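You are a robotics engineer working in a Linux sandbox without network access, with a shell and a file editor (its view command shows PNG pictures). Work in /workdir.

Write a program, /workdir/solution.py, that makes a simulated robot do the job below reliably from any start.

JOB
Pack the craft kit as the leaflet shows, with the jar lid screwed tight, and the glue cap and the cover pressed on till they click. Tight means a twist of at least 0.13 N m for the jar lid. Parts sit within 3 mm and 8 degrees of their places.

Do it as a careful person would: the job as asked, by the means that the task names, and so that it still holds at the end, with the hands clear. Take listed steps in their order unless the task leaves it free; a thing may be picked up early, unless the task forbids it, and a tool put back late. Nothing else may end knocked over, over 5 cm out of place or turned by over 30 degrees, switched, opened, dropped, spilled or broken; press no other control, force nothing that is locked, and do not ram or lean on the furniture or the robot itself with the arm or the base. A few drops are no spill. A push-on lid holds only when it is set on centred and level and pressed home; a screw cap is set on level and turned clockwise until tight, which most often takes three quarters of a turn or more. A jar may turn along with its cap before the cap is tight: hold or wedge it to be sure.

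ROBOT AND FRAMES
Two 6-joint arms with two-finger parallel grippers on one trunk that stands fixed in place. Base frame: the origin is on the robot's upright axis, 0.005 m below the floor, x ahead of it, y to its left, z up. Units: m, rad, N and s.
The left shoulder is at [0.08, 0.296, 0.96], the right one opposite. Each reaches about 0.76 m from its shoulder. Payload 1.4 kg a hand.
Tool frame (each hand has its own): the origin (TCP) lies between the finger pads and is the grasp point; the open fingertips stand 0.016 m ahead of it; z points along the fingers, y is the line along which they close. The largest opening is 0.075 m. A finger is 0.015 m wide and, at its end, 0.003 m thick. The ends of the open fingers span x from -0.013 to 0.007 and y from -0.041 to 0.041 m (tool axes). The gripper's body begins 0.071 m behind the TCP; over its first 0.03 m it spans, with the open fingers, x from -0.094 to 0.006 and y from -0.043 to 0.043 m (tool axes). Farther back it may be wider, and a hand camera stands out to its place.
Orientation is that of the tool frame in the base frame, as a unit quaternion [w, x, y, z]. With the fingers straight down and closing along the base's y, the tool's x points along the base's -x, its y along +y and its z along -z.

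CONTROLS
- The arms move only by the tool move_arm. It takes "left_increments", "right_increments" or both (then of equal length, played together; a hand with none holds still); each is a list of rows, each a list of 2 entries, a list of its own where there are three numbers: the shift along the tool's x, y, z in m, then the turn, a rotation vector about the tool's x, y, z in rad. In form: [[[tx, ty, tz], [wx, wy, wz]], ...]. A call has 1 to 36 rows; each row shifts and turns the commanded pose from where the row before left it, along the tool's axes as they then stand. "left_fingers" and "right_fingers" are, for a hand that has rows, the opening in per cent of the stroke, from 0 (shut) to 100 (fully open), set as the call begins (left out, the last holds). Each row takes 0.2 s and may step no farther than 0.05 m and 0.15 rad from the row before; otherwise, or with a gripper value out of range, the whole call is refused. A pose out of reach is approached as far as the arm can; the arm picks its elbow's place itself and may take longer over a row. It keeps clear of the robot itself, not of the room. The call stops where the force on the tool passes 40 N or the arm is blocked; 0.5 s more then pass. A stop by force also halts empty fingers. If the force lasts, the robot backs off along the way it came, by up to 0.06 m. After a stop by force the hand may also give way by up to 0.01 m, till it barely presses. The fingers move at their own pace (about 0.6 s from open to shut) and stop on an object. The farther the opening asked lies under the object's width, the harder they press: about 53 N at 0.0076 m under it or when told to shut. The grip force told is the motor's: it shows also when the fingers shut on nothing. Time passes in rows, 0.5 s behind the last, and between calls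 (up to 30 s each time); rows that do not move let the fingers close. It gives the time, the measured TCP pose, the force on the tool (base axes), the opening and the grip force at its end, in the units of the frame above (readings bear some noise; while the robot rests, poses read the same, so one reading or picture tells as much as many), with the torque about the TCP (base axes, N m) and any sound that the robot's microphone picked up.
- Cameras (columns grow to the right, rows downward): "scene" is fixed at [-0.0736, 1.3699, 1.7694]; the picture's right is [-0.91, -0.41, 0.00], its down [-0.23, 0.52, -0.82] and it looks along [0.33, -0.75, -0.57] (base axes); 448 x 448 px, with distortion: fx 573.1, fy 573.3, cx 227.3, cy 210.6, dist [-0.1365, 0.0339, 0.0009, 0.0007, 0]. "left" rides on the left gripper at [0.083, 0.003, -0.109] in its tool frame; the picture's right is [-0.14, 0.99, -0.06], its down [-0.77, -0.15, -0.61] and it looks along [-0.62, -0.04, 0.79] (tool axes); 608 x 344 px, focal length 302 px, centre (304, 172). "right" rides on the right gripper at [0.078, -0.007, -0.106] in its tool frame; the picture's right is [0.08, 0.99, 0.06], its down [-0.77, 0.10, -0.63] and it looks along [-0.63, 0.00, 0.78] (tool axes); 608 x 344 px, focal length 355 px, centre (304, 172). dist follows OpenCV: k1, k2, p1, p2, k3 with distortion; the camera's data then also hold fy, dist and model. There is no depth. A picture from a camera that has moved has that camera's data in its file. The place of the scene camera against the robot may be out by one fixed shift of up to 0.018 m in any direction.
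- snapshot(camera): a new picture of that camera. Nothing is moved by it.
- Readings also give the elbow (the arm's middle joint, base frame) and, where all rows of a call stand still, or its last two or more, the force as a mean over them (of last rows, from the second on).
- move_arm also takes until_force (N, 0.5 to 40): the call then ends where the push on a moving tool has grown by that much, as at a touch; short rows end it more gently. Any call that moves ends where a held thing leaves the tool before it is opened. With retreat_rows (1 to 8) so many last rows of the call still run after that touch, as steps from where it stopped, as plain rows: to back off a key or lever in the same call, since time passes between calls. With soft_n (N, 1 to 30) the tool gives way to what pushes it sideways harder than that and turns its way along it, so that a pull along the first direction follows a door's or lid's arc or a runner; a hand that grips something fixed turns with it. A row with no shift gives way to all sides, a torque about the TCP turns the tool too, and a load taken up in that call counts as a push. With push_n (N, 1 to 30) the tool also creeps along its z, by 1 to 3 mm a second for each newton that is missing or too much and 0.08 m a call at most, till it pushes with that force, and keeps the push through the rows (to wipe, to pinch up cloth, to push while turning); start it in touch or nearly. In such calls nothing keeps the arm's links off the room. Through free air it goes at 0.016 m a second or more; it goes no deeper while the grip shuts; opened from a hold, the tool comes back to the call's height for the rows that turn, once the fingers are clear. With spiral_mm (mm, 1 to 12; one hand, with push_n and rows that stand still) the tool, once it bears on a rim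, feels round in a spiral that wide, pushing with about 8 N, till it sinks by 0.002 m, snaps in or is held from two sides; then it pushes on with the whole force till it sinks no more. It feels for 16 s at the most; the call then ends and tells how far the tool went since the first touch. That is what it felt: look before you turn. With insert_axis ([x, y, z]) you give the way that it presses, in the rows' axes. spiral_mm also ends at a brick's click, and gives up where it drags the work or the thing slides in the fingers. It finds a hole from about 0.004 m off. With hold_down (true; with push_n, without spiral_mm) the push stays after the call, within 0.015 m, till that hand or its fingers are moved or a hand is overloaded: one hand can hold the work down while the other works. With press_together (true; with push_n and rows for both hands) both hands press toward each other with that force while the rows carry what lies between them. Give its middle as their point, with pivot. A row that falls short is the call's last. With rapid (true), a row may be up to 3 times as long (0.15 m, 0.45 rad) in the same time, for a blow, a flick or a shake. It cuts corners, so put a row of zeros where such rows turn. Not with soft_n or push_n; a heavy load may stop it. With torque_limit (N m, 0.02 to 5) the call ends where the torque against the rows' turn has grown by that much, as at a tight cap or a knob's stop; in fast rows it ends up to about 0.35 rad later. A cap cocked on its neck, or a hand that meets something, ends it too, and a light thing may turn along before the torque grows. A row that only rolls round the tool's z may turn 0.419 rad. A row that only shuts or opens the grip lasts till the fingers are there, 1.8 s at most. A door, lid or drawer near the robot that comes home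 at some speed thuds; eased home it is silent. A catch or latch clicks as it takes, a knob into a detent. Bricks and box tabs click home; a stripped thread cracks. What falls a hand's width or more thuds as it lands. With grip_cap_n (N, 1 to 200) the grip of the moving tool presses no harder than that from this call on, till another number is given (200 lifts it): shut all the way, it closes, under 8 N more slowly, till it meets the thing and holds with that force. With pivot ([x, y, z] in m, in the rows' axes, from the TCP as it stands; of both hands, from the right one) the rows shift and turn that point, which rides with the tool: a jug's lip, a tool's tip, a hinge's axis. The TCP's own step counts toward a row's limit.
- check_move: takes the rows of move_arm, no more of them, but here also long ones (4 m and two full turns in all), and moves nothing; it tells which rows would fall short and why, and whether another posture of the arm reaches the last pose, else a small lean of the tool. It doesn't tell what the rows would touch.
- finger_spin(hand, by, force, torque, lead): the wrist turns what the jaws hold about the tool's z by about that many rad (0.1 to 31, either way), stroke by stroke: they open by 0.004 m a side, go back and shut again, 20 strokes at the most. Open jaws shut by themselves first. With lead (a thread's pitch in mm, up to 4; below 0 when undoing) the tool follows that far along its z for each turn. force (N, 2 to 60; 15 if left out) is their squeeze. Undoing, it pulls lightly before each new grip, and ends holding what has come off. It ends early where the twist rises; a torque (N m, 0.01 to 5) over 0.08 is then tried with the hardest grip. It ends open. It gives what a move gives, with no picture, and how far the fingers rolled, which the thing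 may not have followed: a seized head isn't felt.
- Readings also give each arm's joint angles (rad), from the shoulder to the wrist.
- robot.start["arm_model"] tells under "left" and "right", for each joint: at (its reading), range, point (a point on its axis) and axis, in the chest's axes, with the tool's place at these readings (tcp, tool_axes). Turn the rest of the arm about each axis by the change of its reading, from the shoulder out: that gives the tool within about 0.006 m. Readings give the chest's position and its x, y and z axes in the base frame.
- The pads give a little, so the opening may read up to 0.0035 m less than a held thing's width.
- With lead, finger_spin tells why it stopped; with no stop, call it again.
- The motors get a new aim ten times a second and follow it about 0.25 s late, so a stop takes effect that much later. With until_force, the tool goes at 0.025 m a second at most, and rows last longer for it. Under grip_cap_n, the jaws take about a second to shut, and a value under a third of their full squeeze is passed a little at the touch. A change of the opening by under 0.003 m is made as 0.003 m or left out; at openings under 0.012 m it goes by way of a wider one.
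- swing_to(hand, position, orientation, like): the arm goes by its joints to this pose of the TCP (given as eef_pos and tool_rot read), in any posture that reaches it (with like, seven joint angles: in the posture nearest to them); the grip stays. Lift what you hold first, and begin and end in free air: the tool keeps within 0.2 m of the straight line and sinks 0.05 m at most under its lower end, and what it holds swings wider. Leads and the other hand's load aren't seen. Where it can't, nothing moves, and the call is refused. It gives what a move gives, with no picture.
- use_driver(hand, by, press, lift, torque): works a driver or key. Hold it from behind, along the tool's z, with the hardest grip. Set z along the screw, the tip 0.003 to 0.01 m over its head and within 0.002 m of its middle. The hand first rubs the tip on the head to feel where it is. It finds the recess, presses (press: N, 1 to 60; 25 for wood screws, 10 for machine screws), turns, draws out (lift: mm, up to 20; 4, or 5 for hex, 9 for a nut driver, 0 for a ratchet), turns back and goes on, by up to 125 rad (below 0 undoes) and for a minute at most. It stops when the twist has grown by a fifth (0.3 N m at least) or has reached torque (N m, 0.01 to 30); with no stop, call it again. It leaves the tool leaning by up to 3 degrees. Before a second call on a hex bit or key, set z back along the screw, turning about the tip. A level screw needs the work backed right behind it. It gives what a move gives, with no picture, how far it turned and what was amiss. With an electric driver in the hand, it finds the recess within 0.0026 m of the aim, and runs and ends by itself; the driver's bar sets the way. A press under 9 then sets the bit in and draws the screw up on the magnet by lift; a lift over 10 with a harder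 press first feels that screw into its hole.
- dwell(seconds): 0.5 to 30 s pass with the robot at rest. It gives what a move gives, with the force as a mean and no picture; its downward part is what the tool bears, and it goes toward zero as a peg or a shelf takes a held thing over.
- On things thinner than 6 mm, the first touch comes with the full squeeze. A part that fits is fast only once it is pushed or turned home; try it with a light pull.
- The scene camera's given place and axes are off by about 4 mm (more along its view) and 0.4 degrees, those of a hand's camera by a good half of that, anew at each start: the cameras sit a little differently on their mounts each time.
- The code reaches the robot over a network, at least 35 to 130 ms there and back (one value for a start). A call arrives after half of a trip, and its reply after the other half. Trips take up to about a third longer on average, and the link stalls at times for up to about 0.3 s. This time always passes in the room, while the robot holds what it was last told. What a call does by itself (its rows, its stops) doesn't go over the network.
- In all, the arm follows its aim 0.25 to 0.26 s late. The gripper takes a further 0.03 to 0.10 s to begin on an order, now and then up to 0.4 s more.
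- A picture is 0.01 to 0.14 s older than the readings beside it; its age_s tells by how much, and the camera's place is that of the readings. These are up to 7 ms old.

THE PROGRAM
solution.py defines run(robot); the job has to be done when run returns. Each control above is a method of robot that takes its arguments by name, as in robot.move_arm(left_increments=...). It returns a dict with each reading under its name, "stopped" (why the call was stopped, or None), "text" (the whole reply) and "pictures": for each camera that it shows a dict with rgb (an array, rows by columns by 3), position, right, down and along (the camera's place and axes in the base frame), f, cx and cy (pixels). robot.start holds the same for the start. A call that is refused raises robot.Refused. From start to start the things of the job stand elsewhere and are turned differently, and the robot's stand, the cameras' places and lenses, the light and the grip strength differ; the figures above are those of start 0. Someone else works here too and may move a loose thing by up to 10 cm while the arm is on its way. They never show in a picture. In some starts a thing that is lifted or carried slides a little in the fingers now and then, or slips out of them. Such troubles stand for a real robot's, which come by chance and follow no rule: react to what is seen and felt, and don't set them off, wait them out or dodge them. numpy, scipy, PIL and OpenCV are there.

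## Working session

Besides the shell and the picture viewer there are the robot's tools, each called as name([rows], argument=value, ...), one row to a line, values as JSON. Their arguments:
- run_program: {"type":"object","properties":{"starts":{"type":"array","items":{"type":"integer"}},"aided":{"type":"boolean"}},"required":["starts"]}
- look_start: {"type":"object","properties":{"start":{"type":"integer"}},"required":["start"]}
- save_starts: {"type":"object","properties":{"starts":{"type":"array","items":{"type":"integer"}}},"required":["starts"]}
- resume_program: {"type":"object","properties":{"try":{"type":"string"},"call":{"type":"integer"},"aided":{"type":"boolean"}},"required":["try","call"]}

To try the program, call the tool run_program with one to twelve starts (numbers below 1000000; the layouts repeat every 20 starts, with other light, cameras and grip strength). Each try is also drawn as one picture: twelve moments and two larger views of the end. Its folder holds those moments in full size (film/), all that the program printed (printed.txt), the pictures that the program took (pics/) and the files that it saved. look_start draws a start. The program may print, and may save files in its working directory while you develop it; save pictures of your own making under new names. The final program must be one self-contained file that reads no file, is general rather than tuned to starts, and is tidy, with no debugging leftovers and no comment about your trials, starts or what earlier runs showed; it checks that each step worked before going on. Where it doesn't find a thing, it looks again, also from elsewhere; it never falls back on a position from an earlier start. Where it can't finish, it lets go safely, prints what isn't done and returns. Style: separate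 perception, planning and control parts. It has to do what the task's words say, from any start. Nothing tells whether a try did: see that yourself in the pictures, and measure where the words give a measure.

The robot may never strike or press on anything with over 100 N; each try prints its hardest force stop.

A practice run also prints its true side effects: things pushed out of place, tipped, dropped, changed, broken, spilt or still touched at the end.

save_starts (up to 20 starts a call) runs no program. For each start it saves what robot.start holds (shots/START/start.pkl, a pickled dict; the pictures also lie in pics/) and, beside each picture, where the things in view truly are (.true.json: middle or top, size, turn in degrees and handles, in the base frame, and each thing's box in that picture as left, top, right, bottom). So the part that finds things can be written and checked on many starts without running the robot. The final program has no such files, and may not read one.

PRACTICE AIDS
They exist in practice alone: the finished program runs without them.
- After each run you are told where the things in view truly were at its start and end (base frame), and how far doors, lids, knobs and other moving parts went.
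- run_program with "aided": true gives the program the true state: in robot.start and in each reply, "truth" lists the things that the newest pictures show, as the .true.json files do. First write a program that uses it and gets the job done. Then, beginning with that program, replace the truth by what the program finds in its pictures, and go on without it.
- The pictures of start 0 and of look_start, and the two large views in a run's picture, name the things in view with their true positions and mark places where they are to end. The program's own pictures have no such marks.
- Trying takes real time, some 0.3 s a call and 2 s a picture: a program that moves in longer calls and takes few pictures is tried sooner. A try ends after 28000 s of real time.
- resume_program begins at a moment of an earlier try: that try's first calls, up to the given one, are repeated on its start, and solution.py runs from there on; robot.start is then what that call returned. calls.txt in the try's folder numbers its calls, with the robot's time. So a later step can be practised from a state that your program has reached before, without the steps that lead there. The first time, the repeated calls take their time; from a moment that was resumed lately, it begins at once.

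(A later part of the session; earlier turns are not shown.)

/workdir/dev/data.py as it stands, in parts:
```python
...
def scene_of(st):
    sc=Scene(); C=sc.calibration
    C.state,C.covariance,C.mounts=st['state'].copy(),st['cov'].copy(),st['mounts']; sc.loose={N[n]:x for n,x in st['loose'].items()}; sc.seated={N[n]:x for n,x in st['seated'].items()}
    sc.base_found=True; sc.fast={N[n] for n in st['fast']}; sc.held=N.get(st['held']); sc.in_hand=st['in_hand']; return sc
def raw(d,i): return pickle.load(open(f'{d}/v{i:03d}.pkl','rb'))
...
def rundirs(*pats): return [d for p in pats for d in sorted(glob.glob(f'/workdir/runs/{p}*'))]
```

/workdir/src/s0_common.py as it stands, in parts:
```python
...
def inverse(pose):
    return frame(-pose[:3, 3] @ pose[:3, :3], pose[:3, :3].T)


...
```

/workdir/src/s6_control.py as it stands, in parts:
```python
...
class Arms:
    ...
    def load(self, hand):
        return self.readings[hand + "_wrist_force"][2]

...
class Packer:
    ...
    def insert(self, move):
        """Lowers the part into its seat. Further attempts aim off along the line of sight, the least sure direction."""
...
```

```bash
cd /workdir && W=150 dev/summ 024; W=170 dev/lg 024_start103 'MOVE.*seat' | head -60
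```

```text
== 024_start100 moves 30 gauges 47 sunk 12
372: DOUBT grey chalk False TRUE [-0.1  0.4] z[-0.5 14.5] tilt0 yaw180.0
733:SETBACK the glue cap has moved
837:SETBACK the cover isn't where it was
1170:END [] cpu101
== 024_start102 moves 26 gauges 45 sunk 12
1080: DOUBT glue cap None TRUE [ 0.5 -0. ] z[-0.1 18.9] tilt0 yaw178.0
1143:END [] cpu82
== 024_start103 moves 18 gauges 100 sunk 25
331:SETBACK the orange chalk doesn't go in
598:SETBACK the yellow chalk doesn't go in
831:SETBACK the grey chalk doesn't go in
1145:SETBACK the pink chalk doesn't go in
1262:SETBACK lost sight of the stamp or its seat
1656:SETBACK the glue bottle doesn't show 12
1738:SETBACK the glue bottle doesn't show 12
1820:SETBACK the glue bottle doesn't show 12
1822:END ['glue bottle', 'glitter jar', 'glue cap', 'jar lid', 'cover'] cpu150
== 024_start107 moves 27 gauges 87 sunk 20
313:SETBACK the yellow chalk doesn't go in
687:SETBACK the pink chalk doesn't go in
1308:SETBACK the cover isn't where it was
1318:SETBACK the cover isn't where it was
1364: DOUBT orange chalk None TRUE [ 0.2 -1.1] z[ 0.3 15.3] tilt0 yaw0.0
1468:END [] cpu96
== 024_start114 moves 25 gauges 44 sunk 11
1069: DOUBT stamp None TRUE [0.8 0.9] z[ 0.2 27.2] tilt0 yaw0.0
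1083: DOUBT stamp None TRUE [0.8 0.9] z[ 0.2 27.2] tilt0 yaw0.0
1105:  !#543 move r n30 t859.4 [ 474.8 -153.9  969.1] F [-1.9 -1.2 -1.7] Mz 0.03 o 0.0  stopped in row 10 (right hand): the held thing left the tool; 
1106:SETBACK stopped in row 10 (right hand): the held thing left the tool; the commanded pose is now the measured one
1190:SETBACK the cover doesn't show 12
1272:SETBACK the cover doesn't show 12
1274:END ['cover'] cpu118
== 024_start118 moves 41 gauges 36 sunk 11
118:SETBACK the base isn't where it was
987:SETBACK the cover isn't where it was
1117:SETBACK the cover has moved
1125:SETBACK the cover isn't where it was
1137:SETBACK the cover isn't where it was
1149:SETBACK the cover isn't where it was
1161:SETBACK the cover isn't where it was
1173:SETBACK the cover isn't where it was
1185:SETBACK the cover isn't where it was
1189:END ['cover'] cpu120
MOVE @102 orange chalk seat left lean0 w15 cost0.0 [540.5 208. ] [357.4 115.2] cpu52
 FIND {'stamp': [599.0, 144.0]}
 gauge [ 2.1  1.3 27.4 -0.2  0.1  0.4] TRUE [-1.3  2.5] z[27.5 41.5] tilt0 yaw1.0
 gauge [ 0.4 -0.5  9.8  0.2  0.2 -0. ] TRUE [0.9 0.6] z[ 9.5 24.5] tilt0 yaw0.0
 gaugeS [ 0.4 -0.5  3.5 -0.1  0.2 -0.1] TRUE [0.9 0.6] z[ 3.5 17.5] tilt0 yaw0.0
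 gauge [ 1.3 -1.  12.  -0.1  0.3 -0.1] TRUE [0.8 1.6] z[12.5 26.5] tilt0 yaw0.0
 gauge [-1.1  0.1  9.2 -0.   0.2  0.2] TRUE [ 0.  -1.5] z[ 9.5 23.5] tilt0 yaw0.0
 gauge [-1.7  0.   9.1  0.1  0.2 -0. ] TRUE [ 0.  -1.5] z[ 9.5 23.5] tilt0 yaw0.0
 gauge [-0.1 -0.8 10.1 -0.  -0.1 -0.1] TRUE [ 0.9 -0.4] z[ 9.5 24.5] tilt0 yaw0.0
 gaugeS [ 0.3 -0.3  3.5  0.   0.1 -0.5] TRUE [ 0.9 -0.4] z[ 3.5 18.5] tilt0 yaw0.0
 gauge [ 2.  -1.1 14.3 -0.2 -0.1 -0.4] TRUE [1.8 1.7] z[14.5 28.5] tilt1 yaw0.0
 gauge [ 1.1 -0.3  9.7 -0.1  0.1  0.2] TRUE [0.8 1.6] z[ 9.5 24.5] tilt0 yaw0.0
 gaugeS [ 0.1  0.   3.7 -0.2  0.   0.3] TRUE [0.9 0.6] z[ 3.5 18.5] tilt0 yaw0.0
 gauge [ 1.  -0.6 12.6 -0.2  0.4  0.7] TRUE [0.8 1.6] z[12.5 26.5] tilt0 yaw1.0
 gauge [-1.2 -1.7 11.3 -0.2  0.1 -0. ] TRUE [ 1.9 -0.3] z[10.5 25.5] tilt0 yaw0.0
 gauge [-1.6 -0.9 10.6 -0.1  0.2 -0.4] TRUE [ 0.9 -0.4] z[10.5 25.5] tilt0 yaw0.0
 gauge [-1.6  0.9  9.1  0.2  0.2  0. ] TRUE [-1.1 -0.5] z[ 8.5 23.5] tilt0 yaw0.0
 gaugeS [-0.7  0.5  3.8  0.   0.1  0.1] TRUE [-0.1  0.5] z[ 3.5 18.5] tilt0 yaw0.0
SETBACK the orange chalk doesn't go in
MOVE @179 orange chalk seat left lean0 w15 cost0.6 [542.1 207. ] [357.3 112.6] cpu57
 gauge [-1.4 -2.5 29.  -0.3  0.2 -0.4] TRUE [ 2.9 -0.3] z[28.5 43.5] tilt1 yaw0.0
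 gauge [ 0.4  0.8  8.9  0.1  0.1 -0.3] TRUE [-1.2  1.5] z[ 8.5 23.5] tilt1 yaw0.0
 gauge [-0.7  0.5  8.7  0.1  0.2 -0. ] TRUE [-0.1  0.5] z[ 8.5 23.5] tilt1 yaw0.0
 gaugeS [-0.7 -0.2  0.1 -0.1 -0.2 -0.2] TRUE [-0.1 -0.5] z[ 0.5 14.5] tilt1 yaw0.0
 DONE orange chalk TRUE [-0.1 -0.5] z[ 0.5 14.5] tilt0 yaw0.0
MOVE @206 yellow chalk drag left lean59 wNone cost5.6 [769.8 254.2] [689.9 259.4] cpu60
 FIND {'yellow chalk': [671.0, 263.0]}
MOVE @216 yellow chalk relay left lean34 w66 cost1.9 [671.4 262.9] [525. 200.] cpu61
MOVE @234 yellow chalk seat left lean0 w15 cost0.1 [530.  198.7] [356.3  80.3] cpu62
 gauge [-2.5  0.1 28.1 -0.5 -0.  -0.1] TRUE [-0.2 -2.3] z[28.5 42.5] tilt0 yaw0.0
 gauge [ 0.2 -0.5  9.4  0.1  0.1 -0. ] TRUE [0.6 0.8] z[ 9.5 23.5] tilt0 yaw0.0
 gaugeS [-0.2 -0.3  2.5  0.1  0.2 -0.1] TRUE [0.6 0.8] z[ 2.5 16.5] tilt0 yaw0.0
 gauge [ 1.  -1.  11.7  0.1  0.2 -0.1] TRUE [1.5 1.8] z[11.5 25.5] tilt0 yaw0.0
 gauge [-0.5 -0.4 10.2  0.   0.1 -0.1] TRUE [ 0.7 -0.2] z[ 9.5 24.5] tilt0 yaw0.0
 gaugeS [ 0.4 -0.4  2.4  0.1  0.3 -0.1] TRUE [0.6 0.8] z[ 2.5 16.5] tilt0 yaw0.0
 gauge [ 0.2 -0.4 11.5 -0.2  0.  -0.2] TRUE [ 0.7 -0.2] z[11.5 25.5] tilt0 yaw0.0
 gauge [ 0.5 -0.7 10.6 -0.2  0.3 -0. ] TRUE [0.6 0.8] z[10.5 24.5] tilt0 yaw0.0
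 gauge [ 1.4  0.4  8.5 -0.1  0.2 -0.1] TRUE [-0.5  1.7] z[ 8.5 22.5] tilt0 yaw0.0
 gaugeS [ 1.7  0.1  3.8 -0.9 -5.3  0.1] TRUE [0.5 1.8] z[ 0.5 20.5] tilt6 yaw0.0
 gauge [ 2.1 -0.5 11.2 -0.7 -5.2  0.3] TRUE [0.5 1.8] z[ 7.5 28.5] tilt6 yaw1.0
 gauge [-0.5 -1.2  9.9 -0.  -0.4 -0.3] TRUE [ 1.7 -0.2] z[ 8.5 24.5] tilt1 yaw0.0
 gauge [-0.8  0.3  8.8  0.2  0.  -0.2] TRUE [ 0.7 -0.2] z[ 8.5 23.5] tilt1 yaw0.0
 gaugeS [-0.7 -0.   3.1 -0.1 -0.1 -0.1] TRUE [ 0.7 -0.2] z[ 2.5 17.5] tilt1 yaw0.0
SETBACK the yellow chalk doesn't go in
MOVE @294 yellow chalk seat left lean21 w15 cost0.5 [530.1 198.9] [356.3  79.9] cpu66
 gauge [-3.7  2.2 27.2 -0.3  0.1  0.1] TRUE [-1.1 -3.4] z[26.5 41.5] tilt0 yaw1.0
 gauge [ 0.4 -1.7  9.3 -0.2 -0.   0.1] TRUE [2.6 0.9] z[ 9.5 23.5] tilt0 yaw1.0
 gauge [ 1.2 -0.2  8.7 -0.  -0.1  0.2] TRUE [1.6 0.8] z[ 8.5 22.5] tilt0 yaw1.0
 gauge [ 0.1 -0.3 11.2 -0.2 -0.  -0. ] TRUE [ 1.7 -0.2] z[10.5 25.5] tilt0 yaw1.0
 gaugeS [ 0.1 -0.4  1.4 -0.1  0.  -0.4] TRUE [0.6 0.8] z[ 1.5 15.5] tilt0 yaw0.0
 DONE yellow chalk TRUE [ 0.7 -0.2] z[ 0.5 14.5] tilt0 yaw1.0
MOVE @325 grey chalk seat left lean0 w15 cost0.0 [475.2 301.7] [362.  42.] cpu69
 gauge [ 0.7 -2.2 30.1 -0.4  0.2 -0.3] TRUE [2.4 0.1] z[30.5 44.5] tilt0 yaw0.0
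 gauge [ 0.5 -0.8  9.5 -0.   0.  -0. ] TRUE [1.4 0. ] z[ 9.5 24.5] tilt1 yaw0.0
 gauge [-0.3 -0.6 10.1  0.1 -0.1 -0.1] TRUE [1.4 0. ] z[ 9.5 24.5] tilt1 yaw0.0
 gaugeS [-0.5 -0.2  2.9 -0.3 -0.  -0.1] TRUE [ 0.4 -0.1] z[ 2.5 17.5] tilt1 yaw0.0
 gauge [ 0.2 -0.5 10.7 -0.3  0.  -0.2] TRUE [1.3 1. ] z[10.5 25.5] tilt1 yaw0.0
 gaugeS [ 0.2 -0.3  2.8 -0.4 -0.  -0.3] TRUE [1.4 0. ] z[ 2.5 17.5] tilt1 yaw0.0
 gauge [ 0.8 -0.5 12.  -0.5 -0.1 -0.2] TRUE [1.3 1. ] z[11.5 26.5] tilt1 yaw0.0
 gauge [ 1.4 -1.1 11.2 -0.3  0.2  0. ] TRUE [1.2 2. ] z[11.5 25.5] tilt0 yaw1.0
```

```bash
cd /workdir && sed -n '/MOVE @102/,/MOVE @179/p' runs/024_start103/log.txt | grep -vE "pic|dep" | cut -c1-170 | head -62
```

```text
MOVE @102 orange chalk seat left lean0 w15 cost0.0 [540.5 208. ] [357.4 115.2] cpu52
  #103 move r n12 t198.1 [ 244.  -272.8 1039.8] F [ 0.5  0.5 -1.6] Mz 0.03 o 0.0201  
  #104 move l n16 t202.0 [546.1 186.8 778.1] F [-5.9  0.4  0.3] Mz -0.04 o 0.0293  
    fit 37 orange chalk q0.78 c0.88 sh1.00 n235 [-1.8 -5.1 -1.9 -0.1 -0.1 -1.2]
    fit 37 jar lid q0.86 c0.58 sh0.25 n31 [ 3.3 -0.1  0.  -0.  -0.   0. ]
    fit 37 stamp q0.35 c0.20 sh1.00 n235 [ 3.8  7.3 -1.1  0.1 -0.   2.6]
    fit 37 glue bottle q0.65 c0.67 sh0.48 n90 [ 0.7 -0.8 -1.2  0.1  0.1  0. ]
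    fit 37 grey chalk q0.74 c0.73 sh1.00 n224 [ 0.3  3.3 -2.5 -0.2 -0.  -0.1]
 FIND {'stamp': [599.0, 144.0]}
  #106 move l n2 t203.6 [541.6 179.9 766.4] F [-5.1  1.1  1. ] Mz 0.01 o 0.0293  
    fit 38 orange chalk q0.80 c0.24 sh1.00 n236 [-0.2 -0.6 -2.2 -0.1 -0.  -0.2]
    fit 38 jar lid q0.44 c0.58 sh0.13 n16 [-1.2 -1.7 -0.2 -0.   0.   0. ]
    fit 38 glue bottle q0.72 c0.75 sh0.70 n136 [-0.3 -0.2 -1.1  0.1  0.1 -0. ]
    fit 38 grey chalk q0.77 c0.51 sh0.89 n196 [-0.1 -0.3 -1.7 -0.2 -0.  -0.1]
    fit 38 stamp q0.67 c0.18 sh1.00 n235 [ 0.  -0.7 -2.3  0.1 -0.   0.2]
  #108 move l n7 t206.0 [541.3 179.6 748.7] F [ 5.9 -0.5 -1.4] Mz 0.06 o 0.0293 {'until_force': 22} 
  #109 move l n3 t207.3 [542.8 179.1 754.1] F [-0.1  1.  -2.2] Mz -0.01 o 0.0293 {'until_force': 22} 
  #110 move l n3 t209.3 [543.3 179.2 756. ] F [-2.5 -0.5 -2. ] Mz -0.02 o 0.0137 {'grip_cap_n': 25} 
    fit 39 orange chalk q0.79 c0.01 sh0.45 n106 [ 1.   0.8  1.3 -0.1 -0.2 -0. ]
  #112 move l n2 t210.8 [543.2 179.2 756.1] F [-0.8  0.3 -0.6] Mz 0.0 o 0.0296  
  #113 move l n3 t212.0 [544.1 178.6 753.6] F [-7.4  1.3  0.6] Mz 0.02 o 0.0296 {'until_force': 22} 
  #114 move l n3 t213.9 [544.3 177.9 754.2] F [-6.8  1.1  0.4] Mz 0.01 o 0.0137 {'grip_cap_n': 25} 
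    fit 40 orange chalk q0.77 c0.00 sh0.40 n93 [ 1.2  1.1  2.  -0.2 -0.2  0.2]
  #116 move l n7 t216.2 [542.5 177.5 777.7] F [ 7.7 -1.7 -1.4] Mz -0.01 o 0.0137  
  #117 move l n13 t219.5 [354.7  96.5 788.1] F [-1.7  1.5  2. ] Mz 0.02 o 0.0137  
    fit 41 base q0.70 c1.00 sh0.64 n853 [-1.6 -1.5  0.4  0.1 -0.  -0.3]
    fit 41 orange chalk q0.83 c0.00 sh0.39 n93 [-0.4 -0.   0.9 -0.  -0.4 -0.4]
    fit 41 orange chalk q0.83 c0.00 sh0.40 n93 [-0.6 -0.   1.1 -0.  -0.  -0.4]
 gauge [ 2.1  1.3 27.4 -0.2  0.1  0.4] TRUE [-1.3  2.5] z[27.5 41.5] tilt0 yaw1.0
  #119 move l n7 t221.9 [353.2  93.8 769.5] F [0.  0.1 0.6] Mz 0.0 o 0.0137 {'until_force': 22} 
  #120 move l n2 t223.0 [351.4  95.1 769.6] F [ 0.2 -0.5 -1.1] Mz 0.0 o 0.0137 {'until_force': 22} 
  #121 move l n2 t224.0 [354.   94.8 771.3] F [ 2.5 -1.2 -0.4] Mz 0.02 o 0.0137 {'until_force': 22} 
  #122 move l n2 t225.1 [353.2  94.4 770.8] F [ 0.8 -0.5 -0.1] Mz 0.0 o 0.0137 {'until_force': 22} 
    fit 42 base q0.69 c1.00 sh0.56 n733 [-0.4 -0.6  0.7  0.  -0.  -0.1]
    fit 42 orange chalk q0.86 c0.00 sh0.40 n94 [-0.6  0.1  0.4  0.   0.8  0.1]
    fit 42 orange chalk q0.84 c0.00 sh0.40 n94 [-0.1  0.1 -0.1  0.   0.1  0.1]
 gauge [ 0.4 -0.5  9.8  0.2  0.2 -0. ] TRUE [0.9 0.6] z[ 9.5 24.5] tilt0 yaw0.0
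  #124 move l n8 t227.7 [352.8  94.7 762.8] F [ 0.2  0.5 14.1] Mz 0.01 o 0.0137  
    fit 43 base q0.69 c1.00 sh0.54 n699 [-0.8 -0.2 -1.2  0.   0.  -0.2]
    fit 43 orange chalk q0.84 c0.00 sh0.37 n82 [-0.9  0.   1.  -0.3  1.2 -0. ]
    fit 43 orange chalk q0.83 c0.00 sh0.37 n82 [ 0.  -0.  -0.1 -0.   0.1 -0. ]
 gaugeS [ 0.4 -0.5  3.5 -0.1  0.2 -0.1] TRUE [0.9 0.6] z[ 3.5 17.5] tilt0 yaw0.0
  #126 move l n5 t229.7 [352.7  93.2 763.9] F [-2.   2.7  2.6] Mz 0.01 o 0.0137  
  #127 move l n5 t231.4 [353.7  93.2 773. ] F [ 2.5 -2.1 -1.6] Mz 0.01 o 0.0137  
    fit 44 base q0.69 c1.00 sh0.58 n768 [-0.6 -1.1  0.9 -0.  -0.1 -0.1]
    fit 44 orange chalk q0.82 c0.00 sh0.40 n93 [-0.3  0.1  0.4  0.1  0.4 -0. ]
    fit 44 orange chalk q0.81 c0.00 sh0.40 n93 [-0.1  0.1  0.2  0.   0.   0. ]
 gauge [ 1.3 -1.  12.  -0.1  0.3 -0.1] TRUE [0.8 1.6] z[12.5 26.5] tilt0 yaw0.0
  #129 move l n2 t232.8 [351.6  94.  770.5] F [ 2.7 -1.5 -1. ] Mz -0.05 o 0.0137 {'until_force': 22} 
    fit 45 base q0.69 c1.00 sh0.55 n722 [ 0.3 -1.1  0.8  0.  -0.2 -0. ]
    fit 45 orange chalk q0.86 c0.00 sh0.40 n93 [-0.2 -0.1  0.1 -0.1  0.5 -0. ]
    fit 45 orange chalk q0.85 c0.00 sh0.40 n93 [ 0.1 -0.1 -0.2 -0.   0.1  0. ]
 gauge [-1.1  0.1  9.2 -0.   0.2  0.2] TRUE [ 0.  -1.5] z[ 9.5 23.5] tilt0 yaw0.0
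  #131 move l n2 t234.2 [353.8  93.2 771.4] F [-1.6  0.3 -0.1] Mz 0.02 o 0.0137 {'until_force': 22} 
  #132 move l n2 t235.2 [350.9  95.5 770. ] F [ 2.3 -1.3 -2.2] Mz 0.0 o 0.0137 {'until_force': 22} 
  #133 move l n2 t236.3 [354.1  92.4 771.7] F [-2.1  1.3  0.1] Mz 0.02 o 0.0137 {'until_force': 22} 
  #134 move l n2 t237.3 [351.1  94.5 770. ] F [ 1.1 -0.1 -0.8] Mz 0.01 o 0.0137 {'until_force': 22} 
    fit 46 base q0.68 c1.00 sh0.55 n720 [ 0.1 -0.2  0.4  0.1 -0.1 -0.1]
    fit 46 orange chalk q0.85 c0.00 sh0.40 n93 [-0.1  0.   0.2 -0.   0.3  0. ]
    fit 46 orange chalk q0.85 c0.00 sh0.40 n93 [ 0.  0.  0. -0.  0.  0.]
 gauge [-1.7  0.   9.1  0.1  0.2 -0. ] TRUE [ 0.  -1.5] z[ 9.5 23.5] tilt0 yaw0.0
  #136 move l n2 t238.7 [353.3  94.3 771.5] F [ 2.4 -1.5 -0.7] Mz -0.02 o 0.0137 {'until_force': 22} 
```

```bash
cd /workdir/dev && cat > hist.py <<'E'
# hist.py RUN name: changes of a thing's true pose over the views
from data import *
import sys
d=rundirs(sys.argv[1])[0]; last=None
for f in sorted(glob.glob(d+'/v*.pkl')):
    s=pickle.load(open(f,'rb'))
    for t in s['truth'] or []:
        if sys.argv[2] in t['name']:
            cur=np.r_[np.array(t['centre'])*1000,t['tilt']]
            if last is None or np.abs(cur-last).max()>2: print(f[-7:-4],s['cam'],cur.round(),t['yaw'],'held',s['state']['held'],'prev',prev if last is not None else ''); last=cur
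            prev=f[-7:-4]
E
python hist.py 024_start103 'glue bottle'; cd ..; grep -E "MOVE|SETB" runs/024_start103/log.txt | cut -c1-120; cd dev; cat > /tmp/a.py <<'E'
import sys; sys.path.insert(0,'/workdir/dev')
from data import *
d=rundirs('024_start103')[0]
for i in (39,40,41,43,44):
    s=raw(d,i)['state']; 
    if s['in_hand'] is not None: print(i,(inverse(s['in_hand'])[:3,3]*1000).round(1))
sc=scene_of(s); print(sc.size, [t['size'] for t in raw(d,43)['truth'] if t['name']=='kit base'])
E
python /tmp/a.py; cat ../src/s3_calib.py
```

```text
001 left [466. 218. 760.   0.] 70.0 held None prev 
126 left [462. 188. 744.  90.] -9.0 held grey chalk prev 125
MOVE @37 pink chalk relay right lean0 w15 cost1.1 [422.1 -50.4] [ 475. -250.] cpu46
MOVE @54 grey chalk relay left lean0 w15 cost1.2 [359.9  46.8] [475. 300.] cpu48
MOVE @72 spool relay left lean0 w34 cost1.1 [457.   51.7] [400. 250.] cpu49
MOVE @88 base slide right lean14 w22.6 cost0.0 [558.8 -27.9] [378.8  32.1] cpu51
MOVE @102 orange chalk seat left lean0 w15 cost0.0 [540.5 208. ] [357.4 115.2] cpu52
SETBACK the orange chalk doesn't go in
MOVE @179 orange chalk seat left lean0 w15 cost0.6 [542.1 207. ] [357.3 112.6] cpu57
MOVE @206 yellow chalk drag left lean59 wNone cost5.6 [769.8 254.2] [689.9 259.4] cpu60
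MOVE @216 yellow chalk relay left lean34 w66 cost1.9 [671.4 262.9] [525. 200.] cpu61
MOVE @234 yellow chalk seat left lean0 w15 cost0.1 [530.  198.7] [356.3  80.3] cpu62
SETBACK the yellow chalk doesn't go in
MOVE @294 yellow chalk seat left lean21 w15 cost0.5 [530.1 198.9] [356.3  79.9] cpu66
MOVE @325 grey chalk seat left lean0 w15 cost0.0 [475.2 301.7] [362.  42.] cpu69
SETBACK the grey chalk doesn't go in
MOVE @387 grey chalk seat left lean27 w15 cost0.5 [475.4 300.6] [362.2  40.3] cpu73
MOVE @485 pink chalk seat right lean0 w15 cost0.0 [ 473.7 -250.2] [364.5   8.8] cpu86
SETBACK the pink chalk doesn't go in
MOVE @561 pink chalk seat right lean0 w15 cost0.6 [ 476.4 -249.8] [364.9   9.1] cpu92
MOVE @593 stamp seat left lean21 w30 cost0.4 [599.7 145.6] [350.7 -26.3] cpu94
SETBACK lost sight of the stamp or its seat
MOVE @650 stamp seat left lean21 w30 cost0.5 [600.1 144.7] [348.9 -30.4] cpu110
MOVE @697 spool seat left lean7 w34 cost0.0 [398.3 252. ] [427.3 -26.4] cpu113
MOVE @733 sticker roll seat left lean7 w42 cost0.1 [379.2 183.1] [389.  -68.7] cpu116
SETBACK the glue bottle doesn't show 12
SETBACK the glue bottle doesn't show 12
SETBACK the glue bottle doesn't show 12
39 [ 0.   2.8 31.8]
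40 [-0.   3.5 25.4]
41 [-0.1  5.1 21.7]
43 [-0.2  4.5 20.6]
44 [-0.2  4.5 20.7]
0.0009479033598902629 [[0.228, 0.142, 0.039]]
class Calibration:
    """Kalman filter over the arms' errors, the kit's scale and the base's pose, fed with sightings of the base."""

    ARM = {"left": slice(0, 12), "right": slice(12, 24)}  # joint offsets, sag per lever, camera turn
    TRUNK, BASE, SCALE = slice(24, 30), slice(30, 34), 34
    CHEST = frame((0, 0, 0.96))
    PLAY = np.diag(np.square([0.001, 0.0012, 0.001, 0.003, 0.003, 0.003]))

    def __init__(self):
        arm = [0] * 6 + [0.01, 0.01, 0.05] + [0] * 3
        arm_spread = [0.012] * 3 + [0.04, 0.03, 0.03] + [0.015, 0.015, 0.05] + [0.003] * 3
        self.state = np.array(2 * arm + [0, 0, 0, 0, -0.01, 0] + [0.5, 0, 0.74, 0] + [0.97])
        self.covariance = np.diag(np.square(2 * arm_spread + [0.01, 0.004, 0.003, 0.006, 0.01, 0.003] +
                                            [1, 1, 0.015, 3] + [0.03]))
        self.mounts = {}

    @property
    def base(self):
        return upright(*self.state[self.BASE])

    @property
    def table(self):
        return self.state[self.BASE][2]

    @property
    def size(self):
        """Metres per nominal millimetre of the kit."""
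        return self.state[self.SCALE] * MM

    def _trunk(self, state):
        return nudged(self.CHEST, state[self.TRUNK]) @ inverse(self.CHEST)

    def _joint_errors(self, hand, joints, state):
        arm = state[self.ARM[hand]]
        tool, chain = forward(hand, joints)
        middle = tool[..., :3, 3] + tool[..., :3, :3] @ [-0.03, 0, -0.12]
        levers = ((middle[..., None, :] - chain[..., :3, :]) * turns(2, joints[..., 0])[..., None, :, 0]).sum(-1)
        return arm[:6] + (levers * arm[6:9]) @ np.eye(6)[1:4]

    def tool_at(self, hand, joints, state=None):
        """Where the tool truly is at these joint readings."""
        state = self.state if state is None else state
        return self._trunk(state) @ forward(hand, joints + self._joint_errors(hand, joints, state))[0]

    def joints_for(self, hand, poses):
        """The joint readings at which the tool truly is at these poses."""
        joints = backward(hand, inverse(self._trunk(self.state)) @ poses)
        readings = joints - self._joint_errors(hand, joints - self.state[self.ARM[hand]][:6], self.state)
        readings[..., 2] *= joints[..., 2] > 0
        return readings

    def _rig(self, view, state):
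        mount = frame(axes=rot(state[self.ARM[view.hand]][9:])) @ self.mounts.get(view.hand, view.given_mount)
        return self.tool_at(view.hand, view.joints, state), mount

    def place(self, view):
        view.place(*self._rig(view, self.state))
        return view

    def see_fingers(self, view):
        """Measures where the camera sits against the open fingertips; returns whether they were made out."""
        fingers = Shape(disc(1), 0, 1.0)
        for side in (-1, 1):
            fingers.lines(*((np.array(FINGERTIP) + [0, view.opening / 2 / MM, 0]) * [1, side, 1]))
        view.place(np.eye(4), view.given_mount)
        view.free[:] = 1
        fit = Fit(view, fingers, MM, np.eye(4), [0.003] * 3 + [1e-5] * 3, search=18)
        self.mounts[view.hand] = inverse(fit.pose if fit.quality > 0.55 else np.eye(4)) @ view.given_mount
        return fit.quality > 0.55

    def loosen_base(self, spread, pose=None):
        """Allows for the base having moved by about this much, to the pose if one is given."""
        index = self.BASE.start + np.array([0, 1, 3])
        if pose is not None:
            self.state[index] = pose[0, 3], pose[1, 3], yaw_of(pose)
        self.covariance[index, index] += np.square([spread, spread, 8 * spread])

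    def see_base(self, view, fit, gate=60):
        """Takes a sighting in, unless it is at odds with what is known."""
        seen = inverse(view.camera) @ fit.pose

        def miss(state):
            tool, mount = self._rig(view, state)
            scaled = frame(seen[:3, 3] * state[self.SCALE] * MM / fit.size, seen[:3, :3])
            return twist_between(upright(*state[self.BASE]), tool @ mount @ scaled)

        lever = np.eye(6)
        lever[:3, 3:] = np.cross(np.eye(3), fit.pose[:3, 3] - view.camera[:3, 3]).T
        noise, state = fit.covariance + lever @ self.PLAY @ lever.T, self.state
        for _ in range(2):
            here = miss(state)
            slope = np.array([miss(state + step) - here for step in 1e-4 * np.eye(len(state))]).T / 1e-4
            surprise = -here - slope @ (self.state - state)
            weight = np.linalg.inv(slope @ self.covariance @ slope.T + noise)
            gain = self.covariance @ slope.T @ weight
            state = self.state + gain @ surprise
        if surprise @ weight @ surprise > gate:
            return False
        covariance = self.covariance - gain @ slope @ self.covariance
        self.state, self.covariance = state, (covariance + covariance.T) / 2
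        return True
```

```bash
cd /workdir && sed -n '/pic 124$/,/pic 127$/p' runs/024_start103/log.txt | cut -c1-170; cd dev; cat show.py; python show.py 024_start103 38 40 43 125
```

```text
  #392 pic 124
    fit 124 jar lid q0.84 c0.93 sh0.29 n38 [-1.2  0.3 -0.3  0.   0.   0. ]
    fit 124 glue bottle q0.64 c0.03 sh1.00 n223 [-0.1  0.1  0.2 -0.   0.1  0. ]
    fit 124 spool q0.58 c0.86 sh0.48 n80 [-0.2 -0.1  0.6 -0.2  0.1 -0. ]
    fit 124 stamp q0.81 c0.52 sh0.33 n78 [2.3 2.7 0.  0.  0.  2.3]
    fit 124 grey chalk q0.77 c0.39 sh1.00 n235 [-0.2  0.1 -0.8 -0.1  0.  -0.1]
 FIND {'glue bottle': None}
  #393 move l n8 t581.2 [477.4 288.1 756.6] F [-2.1 -0.3  1.7] Mz 0.01 o 0.0296 {'until_force': 22} 
  #394 move l n3 t582.5 [483.7 287.4 758.1] F [-3.6 -0.1  1.9] Mz 0.01 o 0.0296 {'until_force': 22} 
  #395 move l n3 t583.7 [478.5 288.3 756.1] F [ 1.7 -0.3 -2.4] Mz -0.01 o 0.0296 {'until_force': 22} 
  #396 move l n3 t585.0 [481.  287.3 758. ] F [-1.6 -0.2 -0.9] Mz -0.01 o 0.0296 {'until_force': 22} 
  #397 move l n3 t587.0 [481.  287.6 757.9] F [ 0.4 -0.9  0.4] Mz -0.02 o 0.0133 {'grip_cap_n': 25} 
  #398 pic 125
    fit 125 grey chalk q0.73 c0.02 sh0.46 n107 [ 0.5  0.3  0.7 -0.2  0.   0.7]
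  #399 move l n7 t589.3 [480.4 287.9 781.6] F [ 0.3 -0.4 -1.8] Mz -0.03 o 0.0133  
  #400 move l n16 t593.2 [352.3  18.2 796.5] F [-0.2 -0.3  0.9] Mz -0.02 o 0.0133  
  #401 pic 126
    fit 126 base q0.69 c1.00 sh0.71 n833 [ 2.8  1.8  0.8  0.2 -0.1  0.4]
    fit 126 grey chalk q0.81 c0.02 sh0.46 n107 [-0.4 -0.2  0.3 -0.4  0.1 -0.8]
    dep 0.45
    fit 126 grey chalk q0.80 c0.02 sh0.46 n107 [-0.2 -0.2  0.1 -0.2  0.  -0.8]
 gauge [-3.2 -0.8 26.1  0.1  0.4 -1.2] TRUE [ 1.6 -3. ] z[26.5 40.5] tilt1 yaw-1.0
  #402 move l n7 t595.7 [354.5  18.6 779. ] F [0.6 0.3 2.1] Mz -0.04 o 0.0133 {'until_force': 22} 
  #403 move l n2 t596.8 [356.8  17.9 780.1] F [-2.4  2.3 -0.8] Mz 0.02 o 0.0133 {'until_force': 22} 
  #404 move l n2 t597.8 [356.1  18.4 779.3] F [ 1.9 -3.2 -1.5] Mz -0.04 o 0.0133 {'until_force': 22} 
  #405 move l n2 t598.9 [355.7  19.  780. ] F [ 1.7 -1.5 -1.5] Mz -0.01 o 0.0133 {'until_force': 22} 
  #406 pic 127
# show.py run pic... : pictures with the fits drawn in
from models import *
import sys
d=glob.glob(f'/workdir/runs/{sys.argv[1]}*')[0]; F=[]; f=open(d+'/fits.pkl','rb'); N={p.name:p for p in PARTS+[BASE]}
try:
    while 1: F.append(pickle.load(f))
except EOFError: pass
ims=[]; ids=sys.argv[2:]; k=1.5 if len(ids) in(1,2,4) else 1
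for i in map(int,ids):
    s=pickle.load(open(f'{d}/v{abs(i):03d}.pkl','rb')); s['pic']['rgb']=cv2.imdecode(s['pic']['rgb'],1); v=View(s['pic'],s['st'],s['cam'])
    im=cv2.resize(s['pic']['rgb'][:,:,::-1],None,fx=k,fy=k,interpolation=cv2.INTER_CUBIC)
    for j,n,p,size in F:
        if j==i: draw(v,N[n].shape,size,v.camera@p,im,k,(0,0,255) if n=='base' else (255,0,0))
    im=im[::-1,::-1].copy(); cv2.putText(im,str(i),(4,16),0,.6,(0,0,255),2); ims.append(im)
c=len(ids) if len(ids)<3 else 2 if k>1 else 3
while len(ims)%c: ims.append(ims[0]*0)
cv2.imwrite('/workdir/v/a.png',np.vstack([np.hstack(ims[i:i+c]) for i in range(0,len(ims),c)]))
```

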